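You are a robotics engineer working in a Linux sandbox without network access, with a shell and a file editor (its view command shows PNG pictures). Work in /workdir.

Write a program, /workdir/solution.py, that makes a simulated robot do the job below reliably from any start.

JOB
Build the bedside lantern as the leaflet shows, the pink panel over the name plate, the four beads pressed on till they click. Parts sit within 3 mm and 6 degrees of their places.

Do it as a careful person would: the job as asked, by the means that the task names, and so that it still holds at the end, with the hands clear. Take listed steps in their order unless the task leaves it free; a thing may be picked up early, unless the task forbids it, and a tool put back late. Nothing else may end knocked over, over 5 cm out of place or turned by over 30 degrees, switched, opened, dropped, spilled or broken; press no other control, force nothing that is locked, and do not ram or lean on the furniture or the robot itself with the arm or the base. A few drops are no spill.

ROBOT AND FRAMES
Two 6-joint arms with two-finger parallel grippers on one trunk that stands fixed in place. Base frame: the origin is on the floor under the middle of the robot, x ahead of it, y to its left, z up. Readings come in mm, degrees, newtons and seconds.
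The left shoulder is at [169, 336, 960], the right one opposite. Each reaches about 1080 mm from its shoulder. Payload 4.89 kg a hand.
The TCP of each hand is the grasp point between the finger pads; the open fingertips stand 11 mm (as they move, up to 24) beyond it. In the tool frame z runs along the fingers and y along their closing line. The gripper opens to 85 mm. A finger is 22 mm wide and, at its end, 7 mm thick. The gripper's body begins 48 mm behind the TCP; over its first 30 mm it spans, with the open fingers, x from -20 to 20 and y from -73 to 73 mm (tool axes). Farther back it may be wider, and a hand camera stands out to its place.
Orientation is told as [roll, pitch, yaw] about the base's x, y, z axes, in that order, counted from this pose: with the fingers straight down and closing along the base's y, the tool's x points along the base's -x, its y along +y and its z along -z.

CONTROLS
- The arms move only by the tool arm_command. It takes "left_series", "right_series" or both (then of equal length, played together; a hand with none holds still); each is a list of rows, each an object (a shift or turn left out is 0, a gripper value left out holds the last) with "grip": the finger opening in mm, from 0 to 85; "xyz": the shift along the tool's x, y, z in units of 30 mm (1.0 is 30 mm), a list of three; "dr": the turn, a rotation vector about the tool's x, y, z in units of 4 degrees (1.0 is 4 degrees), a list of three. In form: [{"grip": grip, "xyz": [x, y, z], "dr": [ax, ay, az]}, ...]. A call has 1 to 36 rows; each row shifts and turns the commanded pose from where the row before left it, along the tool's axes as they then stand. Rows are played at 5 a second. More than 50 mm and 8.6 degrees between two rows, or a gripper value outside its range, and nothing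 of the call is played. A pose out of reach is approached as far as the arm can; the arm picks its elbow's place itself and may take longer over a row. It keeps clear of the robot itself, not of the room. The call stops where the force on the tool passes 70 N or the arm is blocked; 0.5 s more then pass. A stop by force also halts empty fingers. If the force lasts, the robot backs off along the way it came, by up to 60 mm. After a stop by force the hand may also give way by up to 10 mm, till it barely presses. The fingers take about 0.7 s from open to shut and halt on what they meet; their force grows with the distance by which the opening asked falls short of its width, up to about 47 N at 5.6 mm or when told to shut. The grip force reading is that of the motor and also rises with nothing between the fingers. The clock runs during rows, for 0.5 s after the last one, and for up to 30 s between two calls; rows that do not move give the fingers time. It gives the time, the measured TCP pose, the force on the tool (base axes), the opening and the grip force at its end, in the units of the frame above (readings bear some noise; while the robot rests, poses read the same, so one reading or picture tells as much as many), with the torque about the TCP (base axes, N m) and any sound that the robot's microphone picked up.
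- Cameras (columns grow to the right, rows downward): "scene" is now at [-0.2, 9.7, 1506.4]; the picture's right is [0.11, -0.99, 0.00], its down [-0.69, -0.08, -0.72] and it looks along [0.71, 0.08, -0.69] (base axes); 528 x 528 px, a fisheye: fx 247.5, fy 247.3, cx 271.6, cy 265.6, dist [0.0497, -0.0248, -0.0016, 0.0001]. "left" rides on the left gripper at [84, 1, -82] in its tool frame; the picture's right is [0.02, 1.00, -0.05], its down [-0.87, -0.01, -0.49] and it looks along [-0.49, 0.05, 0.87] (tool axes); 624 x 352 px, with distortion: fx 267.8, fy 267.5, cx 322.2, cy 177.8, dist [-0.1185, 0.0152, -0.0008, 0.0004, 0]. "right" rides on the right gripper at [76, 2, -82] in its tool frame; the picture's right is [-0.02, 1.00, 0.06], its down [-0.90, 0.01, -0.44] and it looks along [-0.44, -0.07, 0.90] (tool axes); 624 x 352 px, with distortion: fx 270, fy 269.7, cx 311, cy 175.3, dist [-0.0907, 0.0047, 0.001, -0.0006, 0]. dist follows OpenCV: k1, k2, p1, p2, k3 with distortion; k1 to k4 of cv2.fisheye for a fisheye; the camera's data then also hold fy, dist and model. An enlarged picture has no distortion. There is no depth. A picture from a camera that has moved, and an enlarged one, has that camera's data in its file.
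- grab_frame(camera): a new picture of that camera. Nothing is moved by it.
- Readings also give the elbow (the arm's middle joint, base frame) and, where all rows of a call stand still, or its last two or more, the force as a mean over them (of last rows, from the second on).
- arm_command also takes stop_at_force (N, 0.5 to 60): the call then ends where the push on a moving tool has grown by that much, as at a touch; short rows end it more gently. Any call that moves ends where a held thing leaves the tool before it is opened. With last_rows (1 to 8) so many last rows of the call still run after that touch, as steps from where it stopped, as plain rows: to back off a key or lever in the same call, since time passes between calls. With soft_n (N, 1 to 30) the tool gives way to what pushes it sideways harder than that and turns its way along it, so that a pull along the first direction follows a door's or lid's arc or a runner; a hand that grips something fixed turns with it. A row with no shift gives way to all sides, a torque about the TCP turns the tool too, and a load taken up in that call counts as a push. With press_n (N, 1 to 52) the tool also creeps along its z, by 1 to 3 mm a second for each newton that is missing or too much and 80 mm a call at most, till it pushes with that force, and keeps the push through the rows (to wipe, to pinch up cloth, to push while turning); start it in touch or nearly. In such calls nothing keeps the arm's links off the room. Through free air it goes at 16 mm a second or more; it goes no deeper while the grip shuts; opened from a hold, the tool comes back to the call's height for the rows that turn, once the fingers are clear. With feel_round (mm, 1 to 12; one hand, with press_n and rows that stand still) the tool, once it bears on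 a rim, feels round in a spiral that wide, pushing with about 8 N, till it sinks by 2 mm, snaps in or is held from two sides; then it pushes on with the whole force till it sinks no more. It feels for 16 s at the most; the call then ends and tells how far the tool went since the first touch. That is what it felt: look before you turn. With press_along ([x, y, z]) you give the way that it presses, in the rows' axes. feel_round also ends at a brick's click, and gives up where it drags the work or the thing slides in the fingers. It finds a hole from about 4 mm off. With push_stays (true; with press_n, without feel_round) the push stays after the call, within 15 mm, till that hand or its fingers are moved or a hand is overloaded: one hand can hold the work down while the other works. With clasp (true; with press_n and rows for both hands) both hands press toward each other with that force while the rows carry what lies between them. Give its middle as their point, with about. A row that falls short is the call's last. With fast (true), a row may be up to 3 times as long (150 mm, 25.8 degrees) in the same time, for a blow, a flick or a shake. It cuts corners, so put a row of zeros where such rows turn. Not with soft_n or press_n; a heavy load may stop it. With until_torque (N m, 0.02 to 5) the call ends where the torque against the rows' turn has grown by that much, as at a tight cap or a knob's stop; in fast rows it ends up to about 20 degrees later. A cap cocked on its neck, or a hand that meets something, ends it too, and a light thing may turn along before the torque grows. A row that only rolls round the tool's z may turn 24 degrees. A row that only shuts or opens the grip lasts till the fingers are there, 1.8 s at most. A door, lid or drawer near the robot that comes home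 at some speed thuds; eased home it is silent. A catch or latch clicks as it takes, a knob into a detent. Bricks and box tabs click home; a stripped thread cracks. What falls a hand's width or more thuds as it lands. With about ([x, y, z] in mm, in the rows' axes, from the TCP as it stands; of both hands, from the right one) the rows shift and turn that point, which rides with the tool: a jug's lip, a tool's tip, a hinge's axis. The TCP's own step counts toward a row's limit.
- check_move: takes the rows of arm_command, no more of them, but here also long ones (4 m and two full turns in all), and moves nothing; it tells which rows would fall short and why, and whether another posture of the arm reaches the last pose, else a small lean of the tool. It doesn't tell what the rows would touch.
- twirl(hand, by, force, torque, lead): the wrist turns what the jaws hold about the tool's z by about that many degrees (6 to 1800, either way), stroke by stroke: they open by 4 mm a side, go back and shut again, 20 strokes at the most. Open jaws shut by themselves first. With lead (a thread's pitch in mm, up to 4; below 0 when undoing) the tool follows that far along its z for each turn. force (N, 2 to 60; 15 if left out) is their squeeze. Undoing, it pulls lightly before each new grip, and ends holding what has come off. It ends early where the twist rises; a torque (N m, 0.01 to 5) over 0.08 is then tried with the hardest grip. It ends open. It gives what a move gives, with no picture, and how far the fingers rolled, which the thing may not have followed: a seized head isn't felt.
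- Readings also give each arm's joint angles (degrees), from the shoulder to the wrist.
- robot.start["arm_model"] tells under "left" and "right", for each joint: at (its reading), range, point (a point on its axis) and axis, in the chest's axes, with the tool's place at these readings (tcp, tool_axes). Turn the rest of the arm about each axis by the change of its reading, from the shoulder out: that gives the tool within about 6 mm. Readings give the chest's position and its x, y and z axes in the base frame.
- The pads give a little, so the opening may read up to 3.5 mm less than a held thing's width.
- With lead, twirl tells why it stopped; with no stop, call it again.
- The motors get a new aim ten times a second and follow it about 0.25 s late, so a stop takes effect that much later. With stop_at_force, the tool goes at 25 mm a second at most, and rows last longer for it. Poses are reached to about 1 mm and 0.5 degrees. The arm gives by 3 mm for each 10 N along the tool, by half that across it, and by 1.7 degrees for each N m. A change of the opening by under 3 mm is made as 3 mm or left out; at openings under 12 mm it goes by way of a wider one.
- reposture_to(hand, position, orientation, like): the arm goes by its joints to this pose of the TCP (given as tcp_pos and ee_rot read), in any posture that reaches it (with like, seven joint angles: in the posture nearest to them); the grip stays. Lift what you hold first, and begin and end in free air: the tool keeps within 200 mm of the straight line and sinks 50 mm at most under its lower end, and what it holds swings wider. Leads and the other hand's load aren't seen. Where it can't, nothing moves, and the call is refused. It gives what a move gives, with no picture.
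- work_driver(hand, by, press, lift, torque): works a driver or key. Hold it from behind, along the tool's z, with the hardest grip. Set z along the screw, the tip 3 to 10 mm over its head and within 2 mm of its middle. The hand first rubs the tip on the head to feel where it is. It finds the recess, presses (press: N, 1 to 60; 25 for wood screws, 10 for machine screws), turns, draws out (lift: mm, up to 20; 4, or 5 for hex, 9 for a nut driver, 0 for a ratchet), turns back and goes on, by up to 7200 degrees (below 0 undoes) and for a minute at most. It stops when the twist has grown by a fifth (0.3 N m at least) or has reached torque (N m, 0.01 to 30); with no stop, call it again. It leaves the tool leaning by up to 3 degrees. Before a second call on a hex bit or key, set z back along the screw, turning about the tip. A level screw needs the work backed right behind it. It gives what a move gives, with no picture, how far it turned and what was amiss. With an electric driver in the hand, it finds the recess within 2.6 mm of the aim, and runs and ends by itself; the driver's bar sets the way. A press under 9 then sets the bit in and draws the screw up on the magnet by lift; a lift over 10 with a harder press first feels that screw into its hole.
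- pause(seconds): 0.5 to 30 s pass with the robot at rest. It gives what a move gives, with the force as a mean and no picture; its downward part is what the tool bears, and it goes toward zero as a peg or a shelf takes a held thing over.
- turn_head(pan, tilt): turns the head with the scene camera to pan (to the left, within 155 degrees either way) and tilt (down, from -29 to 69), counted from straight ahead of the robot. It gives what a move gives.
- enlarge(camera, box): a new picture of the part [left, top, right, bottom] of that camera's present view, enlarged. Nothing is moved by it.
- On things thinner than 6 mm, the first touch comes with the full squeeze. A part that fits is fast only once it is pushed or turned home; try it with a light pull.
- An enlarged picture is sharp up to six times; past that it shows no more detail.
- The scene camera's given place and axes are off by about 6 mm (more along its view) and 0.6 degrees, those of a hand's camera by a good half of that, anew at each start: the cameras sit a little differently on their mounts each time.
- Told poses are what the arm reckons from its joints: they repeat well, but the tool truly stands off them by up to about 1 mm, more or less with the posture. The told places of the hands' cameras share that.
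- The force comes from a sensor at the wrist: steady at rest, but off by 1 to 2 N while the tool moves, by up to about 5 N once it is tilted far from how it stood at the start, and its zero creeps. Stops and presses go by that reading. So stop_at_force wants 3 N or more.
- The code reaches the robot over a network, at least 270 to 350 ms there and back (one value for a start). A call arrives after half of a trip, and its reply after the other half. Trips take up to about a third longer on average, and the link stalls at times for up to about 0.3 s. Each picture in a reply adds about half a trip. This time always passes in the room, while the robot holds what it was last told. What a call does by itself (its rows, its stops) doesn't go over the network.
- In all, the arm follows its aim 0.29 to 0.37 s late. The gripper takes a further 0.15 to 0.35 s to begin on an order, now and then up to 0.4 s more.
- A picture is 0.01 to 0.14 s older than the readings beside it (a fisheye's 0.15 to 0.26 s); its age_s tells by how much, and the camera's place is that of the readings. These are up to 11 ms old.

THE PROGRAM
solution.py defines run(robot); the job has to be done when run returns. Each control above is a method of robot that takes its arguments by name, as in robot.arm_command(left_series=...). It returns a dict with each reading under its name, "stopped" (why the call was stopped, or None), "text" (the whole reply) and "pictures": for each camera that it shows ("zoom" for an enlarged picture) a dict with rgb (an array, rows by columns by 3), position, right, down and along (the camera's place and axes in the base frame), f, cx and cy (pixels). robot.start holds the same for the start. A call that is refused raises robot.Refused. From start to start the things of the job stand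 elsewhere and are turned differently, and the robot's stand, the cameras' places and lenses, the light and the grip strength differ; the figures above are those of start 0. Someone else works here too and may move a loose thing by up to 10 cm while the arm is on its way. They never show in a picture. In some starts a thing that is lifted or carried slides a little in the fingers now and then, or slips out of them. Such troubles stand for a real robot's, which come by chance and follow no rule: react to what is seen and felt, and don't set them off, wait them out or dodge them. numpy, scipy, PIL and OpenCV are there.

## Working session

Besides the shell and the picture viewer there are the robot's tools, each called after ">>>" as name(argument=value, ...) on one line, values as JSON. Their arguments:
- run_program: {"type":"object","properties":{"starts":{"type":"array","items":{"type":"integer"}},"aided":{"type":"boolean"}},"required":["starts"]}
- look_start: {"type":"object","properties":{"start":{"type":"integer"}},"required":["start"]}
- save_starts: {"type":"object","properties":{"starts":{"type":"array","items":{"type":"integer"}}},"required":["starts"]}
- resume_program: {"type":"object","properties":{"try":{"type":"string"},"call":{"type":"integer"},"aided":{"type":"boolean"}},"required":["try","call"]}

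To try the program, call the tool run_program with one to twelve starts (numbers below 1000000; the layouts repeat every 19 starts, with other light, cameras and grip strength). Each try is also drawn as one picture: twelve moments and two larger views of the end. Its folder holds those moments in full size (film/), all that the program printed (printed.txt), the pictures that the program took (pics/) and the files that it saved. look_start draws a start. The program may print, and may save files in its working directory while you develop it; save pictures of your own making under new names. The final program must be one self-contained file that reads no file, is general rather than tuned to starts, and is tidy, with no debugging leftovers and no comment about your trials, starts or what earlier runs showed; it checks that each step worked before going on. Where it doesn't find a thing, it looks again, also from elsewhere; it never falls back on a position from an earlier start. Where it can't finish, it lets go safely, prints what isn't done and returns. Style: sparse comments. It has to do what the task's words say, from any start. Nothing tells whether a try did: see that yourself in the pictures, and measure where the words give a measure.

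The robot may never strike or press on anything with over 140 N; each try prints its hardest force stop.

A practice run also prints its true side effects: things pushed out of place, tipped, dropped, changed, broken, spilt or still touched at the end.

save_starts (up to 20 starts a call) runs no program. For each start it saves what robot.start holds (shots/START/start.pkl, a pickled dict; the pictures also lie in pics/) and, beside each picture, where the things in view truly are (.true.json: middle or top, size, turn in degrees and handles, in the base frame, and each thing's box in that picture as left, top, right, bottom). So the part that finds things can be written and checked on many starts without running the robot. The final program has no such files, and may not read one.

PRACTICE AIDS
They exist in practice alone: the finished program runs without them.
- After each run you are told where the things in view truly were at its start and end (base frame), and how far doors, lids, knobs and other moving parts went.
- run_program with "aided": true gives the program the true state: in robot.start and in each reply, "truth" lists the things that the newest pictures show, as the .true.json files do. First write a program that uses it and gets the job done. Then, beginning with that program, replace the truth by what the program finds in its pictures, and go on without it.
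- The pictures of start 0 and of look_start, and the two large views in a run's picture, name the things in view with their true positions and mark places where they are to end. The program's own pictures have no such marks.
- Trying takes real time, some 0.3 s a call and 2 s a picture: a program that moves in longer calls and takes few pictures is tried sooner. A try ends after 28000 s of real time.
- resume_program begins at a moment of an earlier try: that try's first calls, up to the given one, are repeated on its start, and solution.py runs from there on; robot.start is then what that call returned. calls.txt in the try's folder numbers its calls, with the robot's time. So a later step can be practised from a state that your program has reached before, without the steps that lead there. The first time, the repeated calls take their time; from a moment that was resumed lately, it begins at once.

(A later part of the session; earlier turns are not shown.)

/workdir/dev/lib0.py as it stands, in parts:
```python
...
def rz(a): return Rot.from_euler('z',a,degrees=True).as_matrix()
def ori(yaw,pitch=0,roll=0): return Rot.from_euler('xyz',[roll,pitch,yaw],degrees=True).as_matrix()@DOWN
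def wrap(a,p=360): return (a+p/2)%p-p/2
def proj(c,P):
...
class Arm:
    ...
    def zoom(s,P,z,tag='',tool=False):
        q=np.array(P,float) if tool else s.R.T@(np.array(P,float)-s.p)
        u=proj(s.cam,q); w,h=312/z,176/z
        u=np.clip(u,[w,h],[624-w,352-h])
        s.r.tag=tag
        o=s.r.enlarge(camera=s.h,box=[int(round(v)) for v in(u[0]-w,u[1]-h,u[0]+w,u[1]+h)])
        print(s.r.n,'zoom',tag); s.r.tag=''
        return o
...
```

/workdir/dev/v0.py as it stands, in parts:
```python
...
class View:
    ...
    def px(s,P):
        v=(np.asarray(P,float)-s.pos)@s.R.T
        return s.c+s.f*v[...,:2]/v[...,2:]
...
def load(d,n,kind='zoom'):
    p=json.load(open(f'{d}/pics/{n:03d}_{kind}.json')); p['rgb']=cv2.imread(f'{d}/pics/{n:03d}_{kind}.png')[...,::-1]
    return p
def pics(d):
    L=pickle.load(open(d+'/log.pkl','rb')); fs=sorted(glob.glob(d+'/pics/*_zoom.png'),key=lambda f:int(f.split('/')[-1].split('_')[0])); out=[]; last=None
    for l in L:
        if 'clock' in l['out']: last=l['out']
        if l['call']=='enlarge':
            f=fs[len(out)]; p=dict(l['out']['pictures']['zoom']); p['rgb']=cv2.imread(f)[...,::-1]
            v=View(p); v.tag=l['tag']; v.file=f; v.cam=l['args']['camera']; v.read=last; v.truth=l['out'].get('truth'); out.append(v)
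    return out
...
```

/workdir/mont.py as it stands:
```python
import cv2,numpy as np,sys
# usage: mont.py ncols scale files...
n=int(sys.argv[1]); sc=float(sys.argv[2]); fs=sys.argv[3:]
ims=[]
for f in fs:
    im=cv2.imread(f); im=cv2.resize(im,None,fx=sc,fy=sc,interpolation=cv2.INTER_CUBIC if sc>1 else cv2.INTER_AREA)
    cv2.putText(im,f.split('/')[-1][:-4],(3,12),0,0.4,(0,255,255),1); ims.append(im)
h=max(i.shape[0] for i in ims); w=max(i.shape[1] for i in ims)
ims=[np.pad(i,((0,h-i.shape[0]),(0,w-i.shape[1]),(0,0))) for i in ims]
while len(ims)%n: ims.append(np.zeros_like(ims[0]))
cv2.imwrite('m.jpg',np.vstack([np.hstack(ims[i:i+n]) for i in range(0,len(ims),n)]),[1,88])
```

```bash
cd /workdir; d=$(ls -d runs/*|tail -1); ls $d/pics | grep zoom.png| cut -c1-3| tr '\n' ' ' ; grep -E "INS|grip 0|\['|Error" $d/printed.txt
```

```text
012 027 042 057 067 070 072 078 081 088 092 094 099 106 112 115 122 128 132 139 144 148 153 158 163 167 169 174 178 184 188 191 194 198 213 218 222 225 240 4 grip 0 r [725.0, -240.7, 866.9] [0.0, -0.1, -7.1] F [0.7, -0.2, 0.5] op 17.7 
10 INS to [787.4, -13.6, 865.9] r [787.7, -13.5, 869.7] [0.1, -0.1, -18.4] F [-0.8, 0.0, 6.0] op 17.7 
15 grip 0 r [718.2, -290.6, 866.9] [0.0, -0.1, -7.0] F [0.4, 0.0, 0.2] op 17.7 
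21 INS to [757.6, -103.2, 865.9] r [757.9, -102.9, 871.3] [0.0, -0.1, -18.2] F [0.7, -0.1, 0.9] op 17.7 ['stopped in row 12 (right hand): the force on the tool change']
26 grip 0 r [712.3, -342.0, 866.6] [0.1, -0.2, -3.9] F [0.0, -0.2, 0.6] op 17.7 
32 INS to [697.8, 16.3, 865.9] r [698.3, 16.1, 874.6] [-0.1, -0.1, -18.1] F [0.6, 0.7, 1.4] op 17.7 ['stopped in row 10 (right hand): the force on the tool change']
37 grip 0 r [705.7, -392.2, 867.1] [-0.2, -0.1, -6.7] F [0.8, 0.3, 0.0] op 18.0 
43 INS to [667.9, -73.4, 865.9] r [668.8, -73.7, 871.2] [0.0, -0.1, -18.2] F [1.5, 0.4, 0.8] op 17.7 ['stopped in row 12 (right hand): the force on the tool change']
62 grip 0 l [790.1, 260.2, 854.0] [0.1, -0.2, -95.2] F [1.0, 0.1, 0.5] op 2.7 
75 INS to [772.5, -58.4, 871.8] l [766.5, -55.5, 988.4] [0.3, 0.1, -109.8] F [0.1, 0.1, 1.0] op 2.7 ['stopped in row 4 (left hand): the force on the tool changed ']
82 grip 0 l [738.4, 163.2, 845.3] [0.5, -0.3, -96.5] F [0.8, -0.5, 0.2] op 2.7 
89 INS to [742.6, 1.3, 871.8] l [744.0, 2.4, 873.8] [0.0, -0.2, -19.8] F [-0.2, -0.2, -2.7] op 2.7 ['stopped in row 25 (left hand): the force on the tool changed']
96 grip 0 l [783.8, 156.3, 856.3] [0.3, -0.4, -96.6] F [0.9, 0.1, 0.3] op 2.7 
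103 INS to [712.8, -88.3, 871.8] l [711.2, -88.1, 878.1] [0.1, -0.6, -19.8] F [1.1, -0.1, 1.0] op 2.7 ['stopped in row 27 (left hand): the force on the tool changed']
110 grip 0 l [751.7, 264.8, 854.7] [0.3, 0.0, -96.3] F [-0.4, 0.4, -0.3] op 2.7 
117 INS to [682.8, -28.6, 871.8] l [682.4, -27.4, 990.3] [0.5, 0.1, -109.9] F [0.4, -0.5, 0.0] op 2.7 ['stopped in row 3 (left hand): the force on the tool changed ']
127 grip 0 l [653.0, 231.5, 777.2] [-0.2, -0.4, 3.3] F [0.1, -0.3, -0.1] op 23.7 
140 INS to [727.7, -43.5, 909.7] l [728.4, -44.3, 931.8] [0.0, -0.6, -19.8] F [-0.2, -0.1, 0.6] op 23.7 ['stopped in row 7 (left hand): the force on the tool changed ']
150 grip 0 r [653.4, -267.5, 764.9] [0.0, 0.0, 0.0] F [0.4, 0.2, -0.4] op 17.1 
162 INS to [787.4, -13.6, 904.6] r [787.6, -12.6, 923.2] [0.1, -0.1, -18.2] F [0.5, 0.3, 1.3] op 17.1 ['stopped in row 8 (right hand): the force on the tool changed']
163 INS to [787.6, -12.6, 921.7] r [787.6, -12.6, 923.0] [0.1, 0.0, -18.2] F [0.8, 0.3, 2.8] op 17.1 
164 INS to [787.6, -12.6, 920.2] r [787.7, -12.5, 923.0] [0.2, -0.1, -18.2] F [0.6, 0.3, 6.7] op 17.1 
165 INS to [787.6, -12.6, 918.7] r [787.7, -12.4, 923.0] [0.2, -0.1, -18.2] F [0.7, -0.1, 8.2] op 17.1 
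166 INS to [787.6, -12.6, 917.2] r [787.9, -12.3, 922.9] [0.2, -0.1, -18.2] F [0.5, 0.0, 12.2] op 17.1 
167 INS to [787.6, -12.6, 915.7] r [788.1, -12.7, 922.9] [0.2, -0.1, -18.2] F [0.2, -0.2, 13.6] op 17.1 
168 INS to [787.6, -12.6, 914.2] r [788.4, -12.4, 922.9] [0.2, -0.1, -18.2] F [0.3, 0.2, 17.1] op 17.1 
169 INS to [787.6, -12.6, 912.7] r [788.1, -12.5, 922.9] [0.3, -0.2, -18.2] F [0.3, 0.3, 18.5] op 17.1 
170 INS to [787.6, -12.6, 911.2] r [787.8, -12.3, 922.8] [0.3, -0.2, -18.2] F [0.5, -0.1, 22.7] op 17.1 
171 INS to [787.6, -12.6, 909.7] r [788.3, -12.8, 922.8] [0.3, -0.2, -18.2] F [0.2, 0.2, 24.2] op 17.1 
181 grip 0 r [581.3, -306.2, 764.0] [-0.2, -0.2, -0.2] F [0.6, 0.2, 0.3] op 16.8 
187 INS to [667.9, -73.4, 904.6] r [667.9, -73.3, 924.2] [0.1, -0.1, -18.4] F [0.7, 0.4, 1.5] op 16.8 ['stopped in row 6 (right hand): the force on the tool changed']
188 INS to [667.9, -73.3, 922.7] r [668.1, -73.2, 924.2] [0.2, -0.2, -18.4] F [0.6, 0.0, 4.6] op 16.8 
189 INS to [667.9, -73.3, 921.2] r [668.2, -73.8, 924.1] [0.2, -0.3, -18.4] F [0.7, 0.4, 6.2] op 16.8 
190 INS to [667.9, -73.3, 919.7] r [668.6, -73.7, 923.9] [0.3, -0.3, -18.4] F [0.7, 0.4, 8.2] op 16.8 
191 INS to [667.9, -73.3, 918.2] r [668.3, -73.3, 923.8] [0.3, -0.3, -18.5] F [0.6, -0.1, 12.1] op 16.8 
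192 INS to [667.9, -73.3, 916.7] r [668.2, -73.7, 923.8] [0.3, -0.4, -18.4] F [0.9, 0.4, 14.1] op 16.8 
193 INS to [667.9, -73.3, 915.2] r [668.9, -73.5, 923.7] [0.4, -0.4, -18.4] F [0.1, 0.2, 17.6] op 16.8 
194 INS to [667.9, -73.3, 913.7] r [669.0, -73.6, 923.7] [0.4, -0.5, -18.4] F [-0.2, 0.1, 19.5] op 16.8 
195 INS to [667.9, -73.3, 912.2] r [669.5, -72.7, 923.7] [0.5, -0.6, -18.4] F [-0.2, -0.6, 23.4] op 16.8 
196 INS to [667.9, -73.3, 910.7] r [669.2, -72.8, 923.7] [0.5, -0.6, -18.4] F [0.1, -0.4, 25.1] op 16.8 
```

```bash
cd /workdir; p=runs/005_start4/pics; sed -n '72,73p' runs/005_start4/printed.txt; python3 mont.py 3 .9 $p/{012,067,072,078,081,088,092,094,112,115,148,153}_zoom.png
```

```text
72  to [772.5, -58.4, 1064.0] l [767.0, -55.1, 1062.6] [0.1, 0.1, -109.8] F [0.3, 0.2, -0.5] op 2.7 
73  to [772.5, -58.4, 993.8] l [767.0, -55.4, 992.2] [0.3, 0.1, -109.8] F [0.0, 0.1, 0.2] op 2.7 
```

View /workdir/m.jpg

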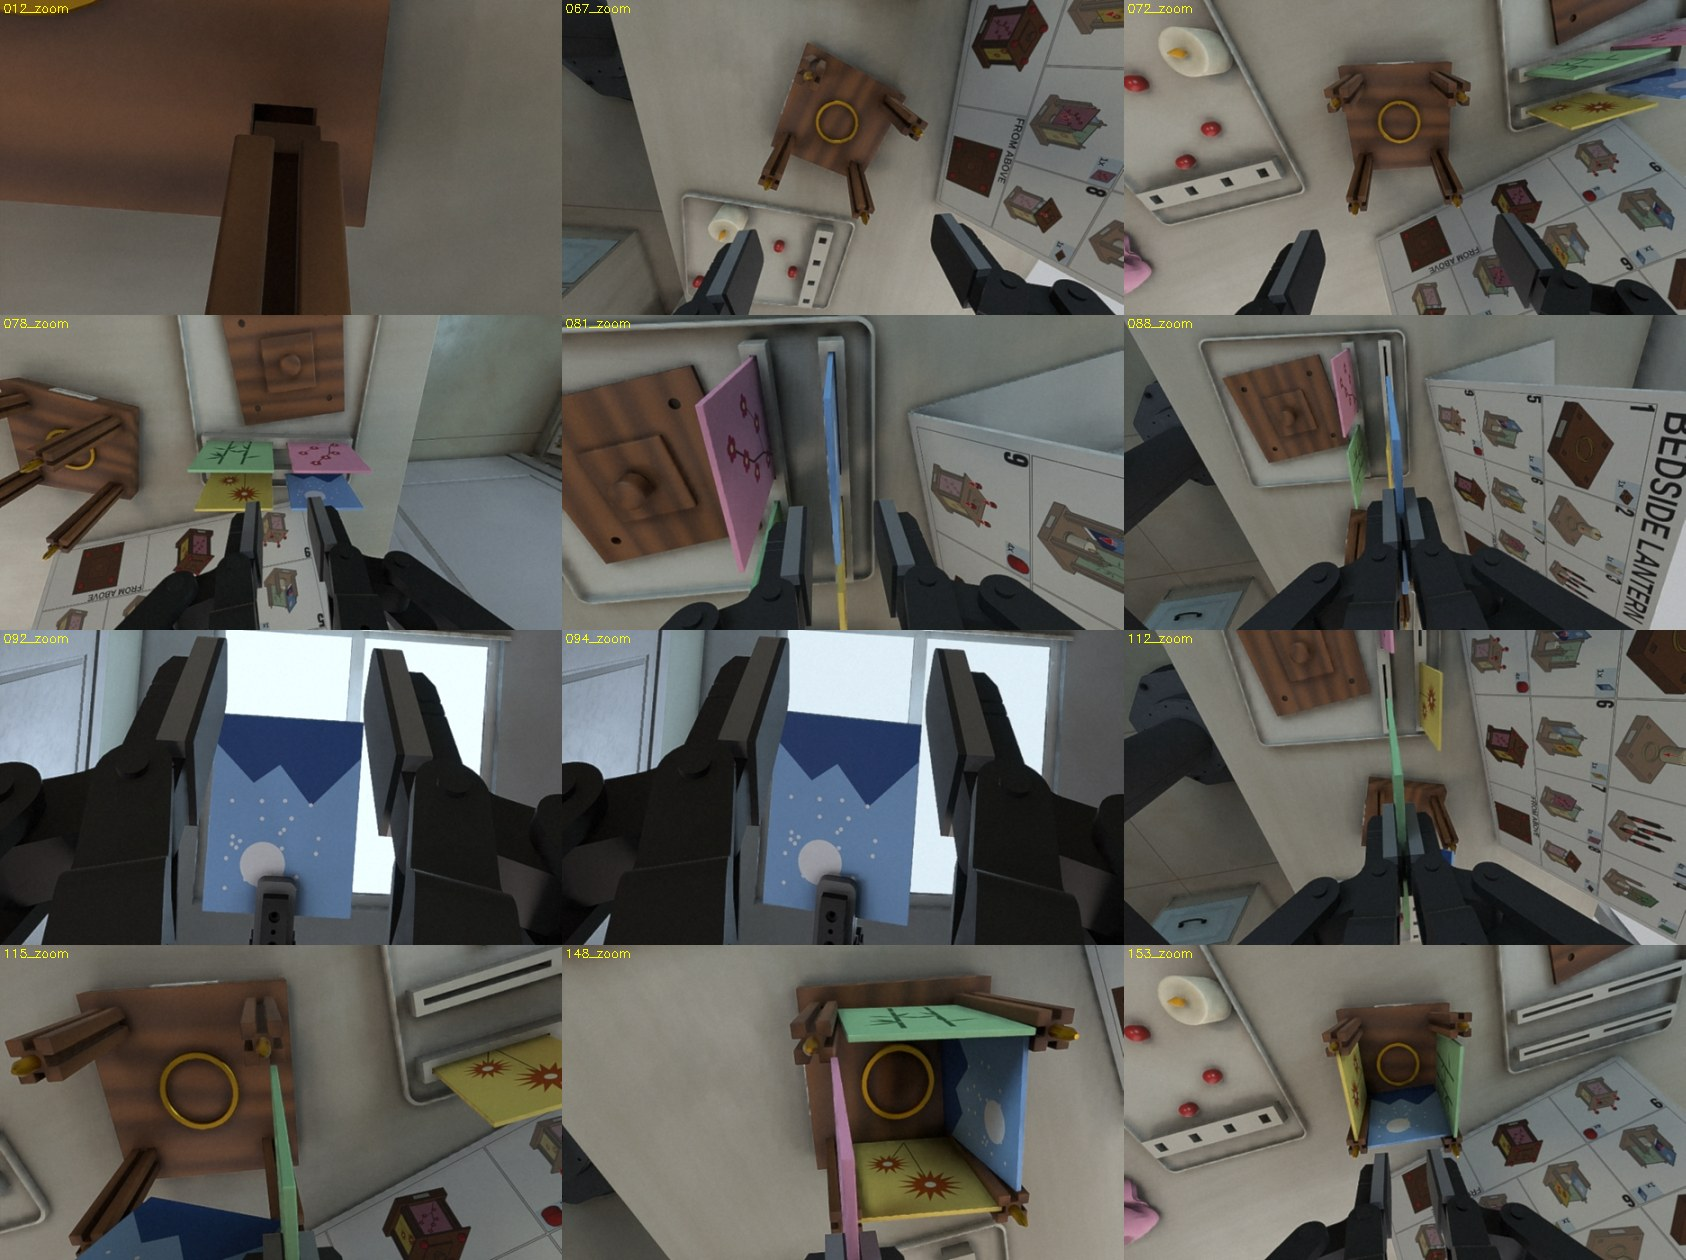

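```bash
cd /workdir; p=runs/005_start4/pics; python3 mont.py 3 .9 $p/{158,163,167,169,174,178,184,188,191,194,198,213}_zoom.png
```

```text
(no output)
```

View /workdir/m.jpg

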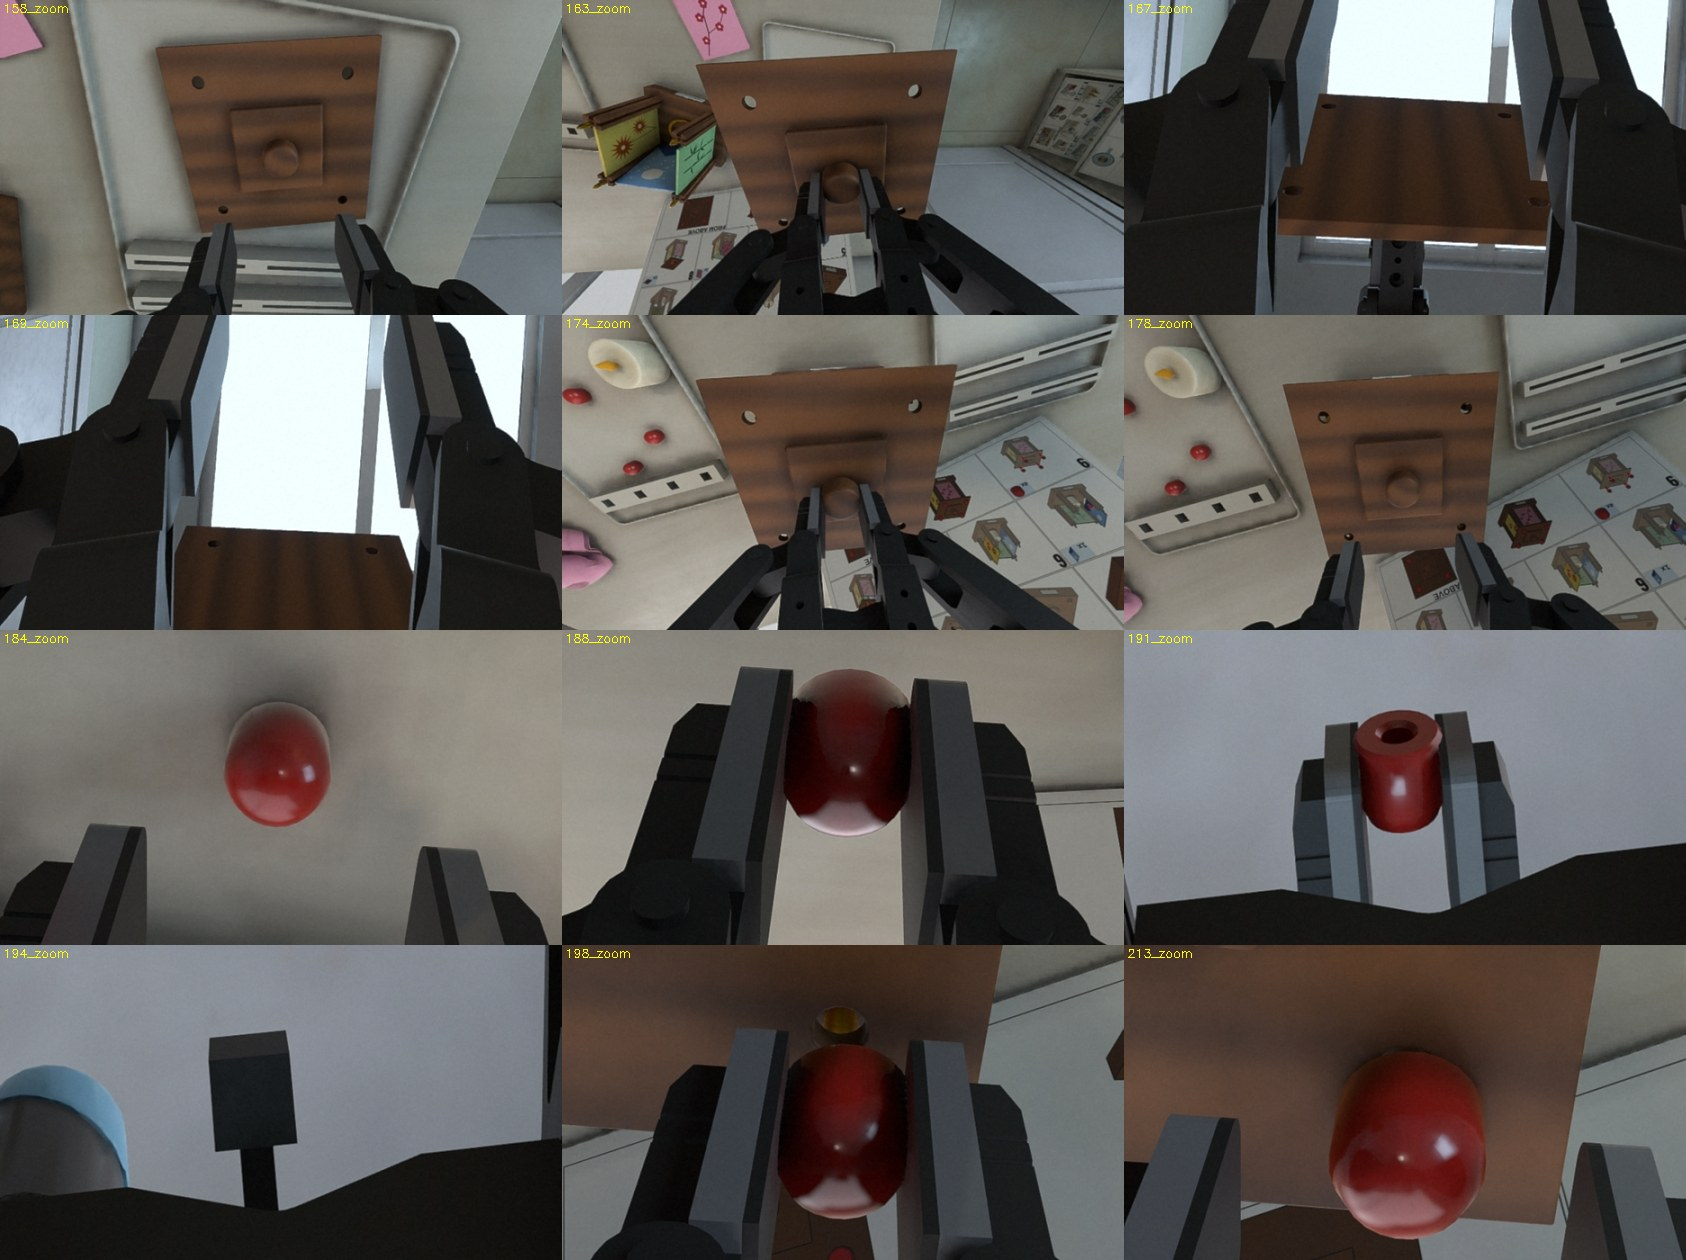

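```bash
cd /workdir; cat > dev/e3.py <<'E'
def main(r):
    L,R=Arm(r,'left'),Arm(r,'right')
    T=list(r.start['truth'])
    for A,sg in((L,1),(R,-1)):
        A.go([400,560*sg,1110],ori(0),step=48)
    r.turn_head(pan=0,tilt=45)
    o=r.grab_frame(camera='scene'); cam=o['pictures']['scene']
    T+=[t for t in o['truth'] if not any(t['centre']==u['centre'] for u in T)]
    g=lambda *n:[t for t in T if t['name'].endswith(n)]
    def sz(P,h,tag):
        u=proj(cam,P); r.tag=tag; r.enlarge(camera='scene',box=[int(u[0]-h),int(u[1]-h),int(u[0]+h),int(u[1]+h)]); r.tag=''
    b=g('base')[0]; B=np.array(b['centre']); z0=b['foot_top_z'][0]
    PT=np.mean([t['centre'] for t in g('post','bead','candle')],0); QT=np.mean([t['centre'] for t in g('panel','roof')],0)
    sz([700,1,800],150,'wide'); sz(B+[190,0,110],70,'leaf'); sz(B,44,'sbase'); sz(PT,52,'sposts'); sz(QT,52,'spanels')
    for A,sg in((L,1),(R,-1)):
        def go(P,z,R,**k):
            d=np.array(P[:2])-[60,420*sg]; m=np.hypot(np.sqrt(805**2-(z-718)**2)+100,134); d*=min(1,m/np.linalg.norm(d))
            A.go([60+d[0],420*sg+d[1],z],R,step=48,rs=8.5,**k)
        y=wrap(b['yaw']+20*sg,90)-20*sg
        for k,(dy,h) in enumerate(((90*sg,230),(0,90),(-90*sg,170))):
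            go(B-rz(y+dy)@[40,0,0],z0+h,ori(y+dy),grip=0); A.zoom(B+[0,0,10],(h+60)/150,'cal')
            if k!=1: A.zoom([11,0,8],4,'fing',tool=True)
        go(A.p,z0+300,A.R,grip=85)
        mine=PT if (PT[1]-QT[1])*sg>0 else QT
        go(mine-[50,0,0],z0+300,ori(0)); A.zoom([0,0,100],1,'over',tool=True)
        if mine is PT:
            t=g('post')[1]; go(t['centre'],z0+215,ori(wrap(t['yaw'],90)),grip=40); A.zoom(np.array(t['centre'])+[0,0,50],2,'post')
            t=g('candle')[0]; go(t['centre'],z0+215,ori(0),grip=70); A.zoom(np.array(t['centre']),3,'candle')
        else:
            t=g('panel')[1]; go(t['centre'],z0+180,ori(wrap(t['yaw'],180)),grip=25); A.zoom(np.array(t['centre'])+[0,0,50],1.7,'panel')
        go(A.p,z0+300,A.R)
        if sg>0: A.go([400,560*sg,1110],step=48)
E
cat dev/lib0.py dev/e3.py > solution.py
```

```text
(no output)
```

>>> run_program(starts=[38,20,21,22,23,24,25,45,27,28], aided=true)

```text
start 38: the program ran to its end; ended at 67 s after 40 calls; force stops 0; side effects: none; picture: runs/006_start38/film.png
truly, at the start (base frame, mm): lantern base middle [899.0, 34.0, 756.0], turned -26.0 degrees; battery candle middle [934.0, -223.0, 777.0], turned 55.0 degrees; corner post middle [779.0, -306.0, 826.0], turned -94.0 degrees; corner post middle [783.0, -251.0, 826.0], turned -94.0 degrees; corner post middle [787.0, -196.0, 826.0], turned 173.0 degrees; corner post middle [791.0, -140.0, 826.0], turned -6.0 degrees; yellow lantern panel middle [758.0, 230.0, 804.0], turned 88.0 degrees; pink lantern panel middle [762.0, 342.0, 804.0], turned 88.0 degrees; blue lantern panel middle [707.0, 232.0, 804.0], turned 88.0 degrees; green lantern panel middle [711.0, 345.0, 804.0], turned 88.0 degrees; lantern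 roof middle [876.0, 297.0, 759.0], turned -87.0 degrees; roof bead middle [909.0, -313.0, 752.0], turned 50.0 degrees; lantern panel tray middle [819.0, 284.0, 751.0], turned 88.0 degrees
truly, at the end (base frame, mm): lantern base middle [899.0, 34.0, 756.0], turned -26.0 degrees; battery candle middle [934.0, -223.0, 777.0], turned 55.0 degrees; corner post middle [779.0, -306.0, 826.0], turned -94.0 degrees; corner post middle [783.0, -251.0, 826.0], turned -94.0 degrees; corner post middle [787.0, -196.0, 826.0], turned 173.0 degrees; corner post middle [791.0, -140.0, 826.0], turned -6.0 degrees; yellow lantern panel middle [758.0, 230.0, 804.0], turned 88.0 degrees; pink lantern panel middle [762.0, 342.0, 804.0], turned 88.0 degrees; blue lantern panel middle [707.0, 232.0, 804.0], turned 88.0 degrees; green lantern panel middle [711.0, 345.0, 804.0], turned 88.0 degrees; lantern roof middle [876.0, 297.0, 759.0], turned -87.0 degrees; roof bead middle [909.0, -313.0, 752.0], turned 50.0 degrees; roof bead middle [845.0, -289.0, 752.0], turned 39.0 degrees; roof bead middle [977.0, -276.0, 752.0], turned -125.0 degrees; roof bead middle [815.0, -333.0, 752.0], turned -23.0 degrees; lantern post tray middle [875.0, -230.0, 751.0], turned 86.0 degrees

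start 20: the program ran to its end; ended at 69 s after 40 calls; force stops 0; side effects: none; picture: runs/006_start20/film.png
truly, at the start (base frame, mm): lantern base middle [646.0, 92.0, 751.0], turned 146.0 degrees; battery candle middle [588.0, 239.0, 772.0], turned 36.0 degrees; corner post middle [697.0, 419.0, 819.0], turned 95.0 degrees; corner post middle [701.0, 366.0, 819.0], turned -88.0 degrees; corner post middle [706.0, 312.0, 819.0], turned 95.0 degrees; corner post middle [711.0, 259.0, 819.0], turned -174.0 degrees; yellow lantern panel middle [705.0, -127.0, 796.0], turned -66.0 degrees; pink lantern panel middle [733.0, -235.0, 798.0], turned -69.0 degrees; green lantern panel middle [780.0, -218.0, 798.0], turned -69.0 degrees; blue lantern panel middle [742.0, -115.0, 798.0], turned -69.0 degrees; lantern roof middle [610.0, -232.0, 754.0], turned 105.0 degrees; roof bead middle [539.0, 391.0, 747.0], turned -31.0 degrees; roof bead middle [652.0, 320.0, 747.0], turned -118.0 degrees; roof bead middle [518.0, 253.0, 747.0], turned -147.0 degrees; roof bead middle [489.0, 402.0, 747.0], turned -168.0 degrees; lantern post tray middle [616.0, 331.0, 747.0], turned -85.0 degrees
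truly, at the end (base frame, mm): lantern base middle [646.0, 92.0, 751.0], turned 146.0 degrees; battery candle middle [588.0, 239.0, 772.0], turned 36.0 degrees; corner post middle [697.0, 419.0, 819.0], turned 95.0 degrees; corner post middle [701.0, 366.0, 819.0], turned -88.0 degrees; corner post middle [706.0, 312.0, 819.0], turned 95.0 degrees; corner post middle [711.0, 259.0, 819.0], turned -174.0 degrees; yellow lantern panel middle [705.0, -127.0, 796.0], turned -66.0 degrees; pink lantern panel middle [733.0, -235.0, 798.0], turned -69.0 degrees; green lantern panel middle [780.0, -218.0, 798.0], turned -69.0 degrees; blue lantern panel middle [742.0, -115.0, 798.0], turned -69.0 degrees; lantern roof middle [610.0, -232.0, 754.0], turned 105.0 degrees; roof bead middle [539.0, 391.0, 747.0], turned -31.0 degrees; roof bead middle [652.0, 320.0, 747.0], turned -118.0 degrees; roof bead middle [518.0, 253.0, 747.0], turned -147.0 degrees; roof bead middle [489.0, 402.0, 747.0], turned -168.0 degrees; lantern panel tray middle [661.0, -204.0, 746.0], turned -69.0 degrees

start 21: the program ran to its end; ended at 67 s after 40 calls; force stops 0; side effects: none; picture: runs/006_start21/film.png
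truly, at the start (base frame, mm): lantern base middle [695.0, 192.0, 752.0], turned -35.0 degrees; battery candle middle [539.0, 548.0, 772.0], turned -144.0 degrees; corner post middle [662.0, 603.0, 817.0], turned 111.0 degrees; corner post middle [680.0, 555.0, 817.0], turned -71.0 degrees; corner post middle [699.0, 507.0, 817.0], turned 111.0 degrees; corner post middle [717.0, 458.0, 817.0], turned 110.0 degrees; yellow lantern panel middle [729.0, -2.0, 797.0], turned -80.0 degrees; pink lantern panel middle [775.0, 6.0, 797.0], turned -80.0 degrees; blue lantern panel middle [794.0, -97.0, 797.0], turned -80.0 degrees; green lantern panel middle [748.0, -105.0, 797.0], turned -80.0 degrees; lantern roof middle [639.0, -66.0, 755.0], turned 104.0 degrees; roof bead middle [644.0, 443.0, 749.0], turned 177.0 degrees; roof bead middle [615.0, 589.0, 749.0], turned 143.0 degrees; roof bead middle [557.0, 371.0, 749.0], turned 27.0 degrees; roof bead middle [551.0, 454.0, 749.0], turned 69.0 degrees; lantern post tray middle [611.0, 500.0, 748.0], turned -69.0 degrees
truly, at the end (base frame, mm): lantern base middle [695.0, 192.0, 752.0], turned -35.0 degrees; battery candle middle [539.0, 548.0, 772.0], turned -144.0 degrees; corner post middle [662.0, 603.0, 817.0], turned 111.0 degrees; corner post middle [680.0, 555.0, 817.0], turned -71.0 degrees; corner post middle [699.0, 507.0, 817.0], turned 111.0 degrees; corner post middle [717.0, 458.0, 817.0], turned 110.0 degrees; yellow lantern panel middle [729.0, -2.0, 797.0], turned -80.0 degrees; pink lantern panel middle [775.0, 6.0, 797.0], turned -80.0 degrees; blue lantern panel middle [794.0, -97.0, 797.0], turned -80.0 degrees; green lantern panel middle [748.0, -105.0, 797.0], turned -80.0 degrees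; lantern roof middle [639.0, -66.0, 755.0], turned 104.0 degrees; roof bead middle [644.0, 443.0, 749.0], turned 177.0 degrees; roof bead middle [615.0, 589.0, 749.0], turned 143.0 degrees; roof bead middle [557.0, 371.0, 749.0], turned 27.0 degrees; roof bead middle [551.0, 454.0, 749.0], turned 69.0 degrees; lantern panel tray middle [684.0, -64.0, 747.0], turned -80.0 degrees

start 22: the program ran to its end; ended at 65 s after 40 calls; force stops 0; side effects: none; picture: runs/006_start22/film.png
truly, at the start (base frame, mm): lantern base middle [564.0, 142.0, 758.0], turned 120.0 degrees; battery candle middle [410.0, 440.0, 779.0], turned -14.0 degrees; corner post middle [613.0, 483.0, 827.0], turned 86.0 degrees; corner post middle [609.0, 428.0, 827.0], turned 86.0 degrees; corner post middle [606.0, 373.0, 827.0], turned 86.0 degrees; corner post middle [602.0, 318.0, 827.0], turned 86.0 degrees; yellow lantern panel middle [666.0, -29.0, 806.0], turned -78.0 degrees; pink lantern panel middle [690.0, -139.0, 806.0], turned -78.0 degrees; green lantern panel middle [740.0, -128.0, 806.0], turned -78.0 degrees; blue lantern panel middle [716.0, -18.0, 806.0], turned -78.0 degrees; lantern roof middle [571.0, -113.0, 761.0], turned -92.0 degrees; roof bead middle [518.0, 447.0, 754.0], turned 5.0 degrees; roof bead middle [467.0, 364.0, 754.0], turned 2.0 degrees; roof bead middle [423.0, 328.0, 754.0], turned 60.0 degrees; roof bead middle [567.0, 315.0, 754.0], turned 150.0 degrees; lantern panel tray middle [620.0, -96.0, 752.0], turned -78.0 degrees
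truly, at the end (base frame, mm): lantern base middle [564.0, 142.0, 758.0], turned 120.0 degrees; battery candle middle [410.0, 440.0, 779.0], turned -14.0 degrees; corner post middle [613.0, 483.0, 827.0], turned 86.0 degrees; corner post middle [609.0, 428.0, 827.0], turned 86.0 degrees; corner post middle [606.0, 373.0, 827.0], turned 86.0 degrees; corner post middle [602.0, 318.0, 827.0], turned 86.0 degrees; yellow lantern panel middle [666.0, -29.0, 806.0], turned -78.0 degrees; pink lantern panel middle [690.0, -139.0, 806.0], turned -78.0 degrees; green lantern panel middle [740.0, -128.0, 806.0], turned -78.0 degrees; blue lantern panel middle [716.0, -18.0, 806.0], turned -78.0 degrees; lantern roof middle [571.0, -113.0, 761.0], turned -92.0 degrees; roof bead middle [518.0, 447.0, 754.0], turned 5.0 degrees; roof bead middle [467.0, 364.0, 754.0], turned 2.0 degrees; roof bead middle [423.0, 328.0, 754.0], turned 60.0 degrees; roof bead middle [567.0, 315.0, 754.0], turned 150.0 degrees; lantern panel tray middle [620.0, -96.0, 752.0], turned -78.0 degrees

start 23: the program ran to its end; ended at 68 s after 40 calls; force stops 0; side effects: none; picture: runs/006_start23/film.png
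truly, at the start (base frame, mm): lantern base middle [728.0, -44.0, 751.0], turned -109.0 degrees; battery candle middle [583.0, -212.0, 770.0], turned 85.0 degrees; corner post middle [725.0, -241.0, 815.0], turned 83.0 degrees; corner post middle [718.0, -291.0, 815.0], turned 83.0 degrees; corner post middle [711.0, -342.0, 815.0], turned -94.0 degrees; corner post middle [705.0, -392.0, 815.0], turned 83.0 degrees; yellow lantern panel middle [780.0, 157.0, 795.0], turned -95.0 degrees; pink lantern panel middle [743.0, 265.0, 795.0], turned -95.0 degrees; green lantern panel middle [733.0, 162.0, 795.0], turned -95.0 degrees; blue lantern panel middle [790.0, 261.0, 795.0], turned -95.0 degrees; lantern roof middle [644.0, 231.0, 754.0], turned 95.0 degrees; roof bead middle [653.0, -268.0, 747.0], turned 153.0 degrees; roof bead middle [581.0, -306.0, 747.0], turned 73.0 degrees; roof bead middle [513.0, -360.0, 747.0], turned -112.0 degrees; roof bead middle [677.0, -329.0, 747.0], turned 27.0 degrees; lantern panel tray middle [684.0, 218.0, 746.0], turned -95.0 degrees
truly, at the end (base frame, mm): lantern base middle [728.0, -44.0, 751.0], turned -109.0 degrees; battery candle middle [583.0, -212.0, 770.0], turned 85.0 degrees; corner post middle [725.0, -241.0, 815.0], turned 83.0 degrees; corner post middle [718.0, -291.0, 815.0], turned 83.0 degrees; corner post middle [711.0, -342.0, 815.0], turned -94.0 degrees; corner post middle [705.0, -392.0, 815.0], turned 83.0 degrees; yellow lantern panel middle [780.0, 157.0, 795.0], turned -95.0 degrees; pink lantern panel middle [743.0, 265.0, 795.0], turned -95.0 degrees; green lantern panel middle [733.0, 162.0, 795.0], turned -95.0 degrees; blue lantern panel middle [790.0, 261.0, 795.0], turned -95.0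 degrees; lantern roof middle [644.0, 231.0, 754.0], turned 95.0 degrees; roof bead middle [653.0, -268.0, 747.0], turned 153.0 degrees; roof bead middle [581.0, -306.0, 747.0], turned 73.0 degrees; roof bead middle [513.0, -360.0, 747.0], turned -112.0 degrees; roof bead middle [677.0, -329.0, 747.0], turned 27.0 degrees; lantern post tray middle [632.0, -306.0, 746.0], turned -97.0 degrees

start 24: the program ran to its end; ended at 68 s after 40 calls; force stops 0; side effects: none; picture: runs/006_start24/film.png
truly, at the start (base frame, mm): lantern base middle [781.0, -67.0, 755.0], turned 100.0 degrees; battery candle middle [532.0, -334.0, 774.0], turned 153.0 degrees; corner post middle [714.0, -239.0, 816.0], turned 86.0 degrees; corner post middle [710.0, -287.0, 816.0], turned 86.0 degrees; corner post middle [707.0, -336.0, 816.0], turned -4.0 degrees; corner post middle [703.0, -384.0, 816.0], turned -3.0 degrees; yellow lantern panel middle [768.0, 142.0, 797.0], turned -96.0 degrees; pink lantern panel middle [778.0, 240.0, 797.0], turned -96.0 degrees; blue lantern panel middle [822.0, 236.0, 797.0], turned -96.0 degrees; green lantern panel middle [812.0, 137.0, 797.0], turned -96.0 degrees; lantern roof middle [686.0, 205.0, 758.0], turned 82.0 degrees; roof bead middle [661.0, -261.0, 751.0], turned -35.0 degrees; roof bead middle [674.0, -231.0, 751.0], turned -28.0 degrees; roof bead middle [569.0, -260.0, 751.0], turned 175.0 degrees; roof bead middle [651.0, -348.0, 751.0], turned 161.0 degrees; lantern post tray middle [629.0, -306.0, 751.0], turned -94.0 degrees
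truly, at the end (base frame, mm): lantern base middle [781.0, -67.0, 755.0], turned 100.0 degrees; battery candle middle [532.0, -334.0, 774.0], turned 153.0 degrees; corner post middle [714.0, -239.0, 816.0], turned 86.0 degrees; corner post middle [710.0, -287.0, 816.0], turned 86.0 degrees; corner post middle [707.0, -336.0, 816.0], turned -4.0 degrees; corner post middle [703.0, -384.0, 816.0], turned -3.0 degrees; yellow lantern panel middle [768.0, 142.0, 797.0], turned -96.0 degrees; pink lantern panel middle [778.0, 240.0, 797.0], turned -96.0 degrees; blue lantern panel middle [822.0, 236.0, 797.0], turned -96.0 degrees; green lantern panel middle [812.0, 137.0, 797.0], turned -96.0 degrees; lantern roof middle [686.0, 205.0, 758.0], turned 82.0 degrees; roof bead middle [661.0, -261.0, 751.0], turned -35.0 degrees; roof bead middle [674.0, -231.0, 751.0], turned -28.0 degrees; roof bead middle [569.0, -260.0, 751.0], turned 175.0 degrees; roof bead middle [651.0, -348.0, 751.0], turned 161.0 degrees; lantern post tray middle [629.0, -306.0, 751.0], turned -94.0 degrees

start 25: the program ran to its end; ended at 68 s after 40 calls; force stops 0; side effects: none; picture: runs/006_start25/film.png
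truly, at the start (base frame, mm): lantern base middle [590.0, -45.0, 765.0], turned 153.0 degrees; battery candle middle [671.0, 246.0, 785.0], turned 163.0 degrees; corner post middle [734.0, 296.0, 830.0], turned 73.0 degrees; corner post middle [719.0, 246.0, 830.0], turned 73.0 degrees; corner post middle [704.0, 196.0, 830.0], turned 73.0 degrees; corner post middle [689.0, 146.0, 830.0], turned 73.0 degrees; yellow lantern panel middle [650.0, -383.0, 810.0], turned -118.0 degrees; pink lantern panel middle [701.0, -290.0, 810.0], turned -118.0 degrees; blue lantern panel middle [608.0, -360.0, 810.0], turned -118.0 degrees; green lantern panel middle [659.0, -267.0, 810.0], turned -118.0 degrees; lantern roof middle [545.0, -237.0, 768.0], turned 63.0 degrees; roof bead middle [617.0, 150.0, 761.0], turned 59.0 degrees; roof bead middle [520.0, 183.0, 761.0], turned 96.0 degrees; roof bead middle [644.0, 201.0, 761.0], turned -53.0 degrees; roof bead middle [555.0, 329.0, 761.0], turned -170.0 degrees; lantern post tray middle [630.0, 246.0, 760.0], turned -107.0 degrees
truly, at the end (base frame, mm): lantern base middle [590.0, -45.0, 765.0], turned 153.0 degrees; battery candle middle [671.0, 246.0, 785.0], turned 163.0 degrees; corner post middle [734.0, 296.0, 830.0], turned 73.0 degrees; corner post middle [719.0, 246.0, 830.0], turned 73.0 degrees; corner post middle [704.0, 196.0, 830.0], turned 73.0 degrees; corner post middle [689.0, 146.0, 830.0], turned 73.0 degrees; yellow lantern panel middle [650.0, -383.0, 810.0], turned -118.0 degrees; pink lantern panel middle [701.0, -290.0, 810.0], turned -118.0 degrees; blue lantern panel middle [608.0, -360.0, 810.0], turned -118.0 degrees; green lantern panel middle [659.0, -267.0, 810.0], turned -118.0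 degrees; lantern roof middle [545.0, -237.0, 768.0], turned 63.0 degrees; roof bead middle [617.0, 150.0, 761.0], turned 59.0 degrees; roof bead middle [520.0, 183.0, 761.0], turned 96.0 degrees; roof bead middle [644.0, 201.0, 761.0], turned -53.0 degrees; roof bead middle [555.0, 329.0, 761.0], turned -170.0 degrees; lantern panel tray middle [584.0, -287.0, 760.0], turned -118.0 degrees

start 45: the program ran to its end; ended at 68 s after 40 calls; force stops 0; side effects: none; picture: runs/006_start45/film.png
truly, at the start (base frame, mm): lantern base middle [600.0, -84.0, 753.0], turned 13.0 degrees; battery candle middle [626.0, -374.0, 774.0], turned -14.0 degrees; corner post middle [496.0, -431.0, 824.0], turned -97.0 degrees; corner post middle [502.0, -375.0, 824.0], turned -97.0 degrees; corner post middle [509.0, -319.0, 824.0], turned -97.0 degrees; corner post middle [515.0, -263.0, 824.0], turned -97.0 degrees; yellow lantern panel middle [543.0, 183.0, 802.0], turned 80.0 degrees; pink lantern panel middle [563.0, 295.0, 802.0], turned 80.0 degrees; blue lantern panel middle [492.0, 192.0, 802.0], turned 80.0 degrees; green lantern panel middle [512.0, 305.0, 802.0], turned 80.0 degrees; lantern roof middle [668.0, 219.0, 756.0], turned 163.0 degrees; roof bead middle [643.0, -287.0, 749.0], turned 130.0 degrees; roof bead middle [554.0, -311.0, 749.0], turned 100.0 degrees; roof bead middle [709.0, -269.0, 749.0], turned -60.0 degrees; roof bead middle [680.0, -385.0, 749.0], turned 157.0 degrees; lantern post tray middle [597.0, -358.0, 748.0], turned 83.0 degrees
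truly, at the end (base frame, mm): lantern base middle [600.0, -84.0, 753.0], turned 13.0 degrees; battery candle middle [626.0, -374.0, 774.0], turned -14.0 degrees; corner post middle [496.0, -431.0, 824.0], turned -97.0 degrees; corner post middle [502.0, -375.0, 824.0], turned -97.0 degrees; corner post middle [509.0, -319.0, 824.0], turned -97.0 degrees; corner post middle [515.0, -263.0, 824.0], turned -97.0 degrees; yellow lantern panel middle [543.0, 183.0, 802.0], turned 80.0 degrees; pink lantern panel middle [563.0, 295.0, 802.0], turned 80.0 degrees; blue lantern panel middle [492.0, 192.0, 802.0], turned 80.0 degrees; green lantern panel middle [512.0, 305.0, 802.0], turned 80.0 degrees; lantern roof middle [668.0, 219.0, 756.0], turned 163.0 degrees; roof bead middle [643.0, -287.0, 749.0], turned 130.0 degrees; roof bead middle [554.0, -311.0, 749.0], turned 100.0 degrees; roof bead middle [709.0, -269.0, 749.0], turned -60.0 degrees; roof bead middle [680.0, -385.0, 749.0], turned 157.0 degrees; lantern post tray middle [597.0, -358.0, 748.0], turned 83.0 degrees

start 27: the program ran to its end; ended at 68 s after 40 calls; force stops 0; side effects: none; picture: runs/006_start27/film.png
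truly, at the start (base frame, mm): lantern base middle [744.0, -17.0, 749.0], turned 72.0 degrees; battery candle middle [611.0, 300.0, 767.0], turned -153.0 degrees; corner post middle [708.0, 306.0, 810.0], turned 74.0 degrees; corner post middle [695.0, 259.0, 810.0], turned 75.0 degrees; corner post middle [682.0, 212.0, 810.0], turned 75.0 degrees; corner post middle [669.0, 164.0, 810.0], turned 75.0 degrees; yellow lantern panel middle [749.0, -199.0, 791.0], turned -90.0 degrees; pink lantern panel middle [704.0, -299.0, 791.0], turned -90.0 degrees; blue lantern panel middle [704.0, -199.0, 791.0], turned -90.0 degrees; green lantern panel middle [749.0, -299.0, 791.0], turned -90.0 degrees; lantern roof middle [618.0, -247.0, 751.0], turned -91.0 degrees; roof bead middle [622.0, 159.0, 745.0], turned -180.0 degrees; roof bead middle [641.0, 213.0, 745.0], turned -5.0 degrees; roof bead middle [661.0, 248.0, 745.0], turned 65.0 degrees; roof bead middle [534.0, 323.0, 745.0], turned -66.0 degrees; lantern post tray middle [611.0, 256.0, 744.0], turned -105.0 degrees
truly, at the end (base frame, mm): lantern base middle [744.0, -17.0, 749.0], turned 72.0 degrees; battery candle middle [611.0, 300.0, 767.0], turned -153.0 degrees; corner post middle [708.0, 306.0, 810.0], turned 74.0 degrees; corner post middle [695.0, 259.0, 810.0], turned 75.0 degrees; corner post middle [682.0, 212.0, 810.0], turned 75.0 degrees; corner post middle [669.0, 164.0, 810.0], turned 75.0 degrees; yellow lantern panel middle [749.0, -199.0, 791.0], turned -90.0 degrees; pink lantern panel middle [704.0, -299.0, 791.0], turned -90.0 degrees; blue lantern panel middle [704.0, -199.0, 791.0], turned -90.0 degrees; green lantern panel middle [749.0, -299.0, 791.0], turned -90.0 degrees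; lantern roof middle [618.0, -247.0, 751.0], turned -91.0 degrees; roof bead middle [622.0, 159.0, 745.0], turned -180.0 degrees; roof bead middle [641.0, 213.0, 745.0], turned -5.0 degrees; roof bead middle [661.0, 248.0, 745.0], turned 65.0 degrees; roof bead middle [534.0, 323.0, 745.0], turned -66.0 degrees; lantern panel tray middle [652.0, -249.0, 744.0], turned -90.0 degrees

start 28: the program ran to its end; ended at 68 s after 40 calls; force stops 0; side effects: none; picture: runs/006_start28/film.png
truly, at the start (base frame, mm): lantern base middle [611.0, 19.0, 766.0], turned 33.0 degrees; battery candle middle [556.0, 276.0, 785.0], turned 121.0 degrees; corner post middle [714.0, 337.0, 827.0], turned 94.0 degrees; corner post middle [717.0, 288.0, 827.0], turned 94.0 degrees; corner post middle [720.0, 240.0, 827.0], turned 94.0 degrees; corner post middle [724.0, 191.0, 827.0], turned 94.0 degrees; yellow lantern panel middle [630.0, -185.0, 809.0], turned -84.0 degrees; pink lantern panel middle [684.0, -279.0, 809.0], turned -84.0 degrees; green lantern panel middle [639.0, -284.0, 809.0], turned -84.0 degrees; blue lantern panel middle [674.0, -180.0, 809.0], turned -84.0 degrees; lantern roof middle [541.0, -243.0, 769.0], turned -89.0 degrees; roof bead middle [678.0, 289.0, 762.0], turned 12.0 degrees; roof bead middle [632.0, 324.0, 762.0], turned 167.0 degrees; roof bead middle [557.0, 336.0, 762.0], turned -162.0 degrees; roof bead middle [657.0, 176.0, 762.0], turned 113.0 degrees; lantern post tray middle [639.0, 259.0, 762.0], turned -86.0 degrees
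truly, at the end (base frame, mm): lantern base middle [611.0, 19.0, 766.0], turned 33.0 degrees; battery candle middle [556.0, 276.0, 785.0], turned 121.0 degrees; corner post middle [714.0, 337.0, 827.0], turned 94.0 degrees; corner post middle [717.0, 288.0, 827.0], turned 94.0 degrees; corner post middle [720.0, 240.0, 827.0], turned 94.0 degrees; corner post middle [724.0, 191.0, 827.0], turned 94.0 degrees; yellow lantern panel middle [630.0, -185.0, 809.0], turned -84.0 degrees; pink lantern panel middle [684.0, -279.0, 809.0], turned -84.0 degrees; green lantern panel middle [639.0, -284.0, 809.0], turned -84.0 degrees; blue lantern panel middle [674.0, -180.0, 809.0], turned -84.0 degrees; lantern roof middle [541.0, -243.0, 769.0], turned -89.0 degrees; roof bead middle [678.0, 289.0, 762.0], turned 12.0 degrees; roof bead middle [632.0, 324.0, 762.0], turned 167.0 degrees; roof bead middle [557.0, 336.0, 762.0], turned -162.0 degrees; roof bead middle [657.0, 176.0, 762.0], turned 113.0 degrees; lantern panel tray middle [583.0, -239.0, 761.0], turned -84.0 degrees
```

```bash
cd /workdir; ls runs
```

```text
002_start0
003_start1
003_start19
003_start26
003_start5
004_start4
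005_start4
006_start20
006_start21
006_start22
006_start23
006_start24
006_start25
006_start27
006_start28
006_start38
006_start45
```

```bash
cd /workdir/dev; cat > t2.py <<'E'
from v0 import *
for d in sorted(glob.glob('../runs/006_*')):
    L=pickle.load(open(d+'/log.pkl','rb'))
    t=[t for l in L for t in l['out'].get('truth',[]) if 'leaf' in t['name']][:1]
    names=set(t['name'] for l in L for t in l['out'].get('truth',[]))
    print(d[-2:],[(a['centre'],a['size'],a['yaw']) for a in t],[n for n in names if not any(k in n for k in('lantern','post','bead','candle'))])
V=pics('../runs/006_start23'); v=[v for v in V if v.tag=='leaf'][0]
a,b=np.meshgrid(np.arange(-230,230,.5),np.arange(300,-20,-.5))
l=np.radians(20)
P=np.stack([-96.5+b*np.sin(l),-a,b*np.cos(l)],-1)@rz(8).T+[971,57,734]
u=v.px(P).astype(np.float32); im=cv2.remap(v.rgb,u[...,0],u[...,1],cv2.INTER_CUBIC)[...,::-1].clip(0,255).astype(np.uint8).copy()
for x in range(-200,201,50): cv2.putText(im,str(x),((x+230)*2,635),0,.4,(0,0,255)); cv2.line(im,((x+230)*2,610),((x+230)*2,640),(0,0,255))
for y in range(0,300,50): cv2.putText(im,str(y),(0,(300-y)*2),0,.4,(0,0,255)); cv2.line(im,(0,(300-y)*2),(30,(300-y)*2),(0,0,255))
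cv2.imwrite('../m.jpg',im)
f=im.astype(float); m=(((f[...,2]-f[...,1])/(f[...,2]+5)>.25)).astype(np.uint8)
n,lab,st,c=cv2.connectedComponentsWithStats(m)
for i in range(1,n):
    if st[i,4]>1500: print(c[i,0]/2-230,300-c[i,1]/2,st[i,2:4]/2)
E
python3 t2.py
```

```text
20 [([959.0, 36.0, 866.0], [420.0, 193.0, 265.0], -88.0)] []
21 [([984.0, 347.0, 868.0], [420.0, 193.0, 265.0], -76.0)] []
22 [([860.0, 270.0, 872.0], [420.0, 193.0, 265.0], -69.0)] []
23 [([971.0, 57.0, 867.0], [420.0, 193.0, 265.0], -82.0)] []
24 [([1043.0, -61.0, 872.0], [420.0, 193.0, 265.0], -109.0)] ['pink pyjama shorts']
25 [([893.0, 37.0, 880.0], [420.0, 193.0, 265.0], -102.0)] ['pink pyjama shorts']
27 [([951.0, 137.0, 865.0], [420.0, 193.0, 265.0], -80.0)] []
28 [] ['pink pyjama shorts']
38 [([1162.0, 46.0, 870.0], [420.0, 193.0, 265.0], -93.0)] ['pink pyjama shorts']
45 [] ['pink pyjama shorts']
-153.7439024390244 228.89467028003614 [82.5 46. ]
142.01297858533422 152.1547696301103 [39. 20.]
35.00713842333954 139.51179391682186 [19.5 28.5]
-35.99746610053418 56.64361046431995 [57.  78.5]
120.391190759923 46.02442937024475 [67.5 70.5]
```

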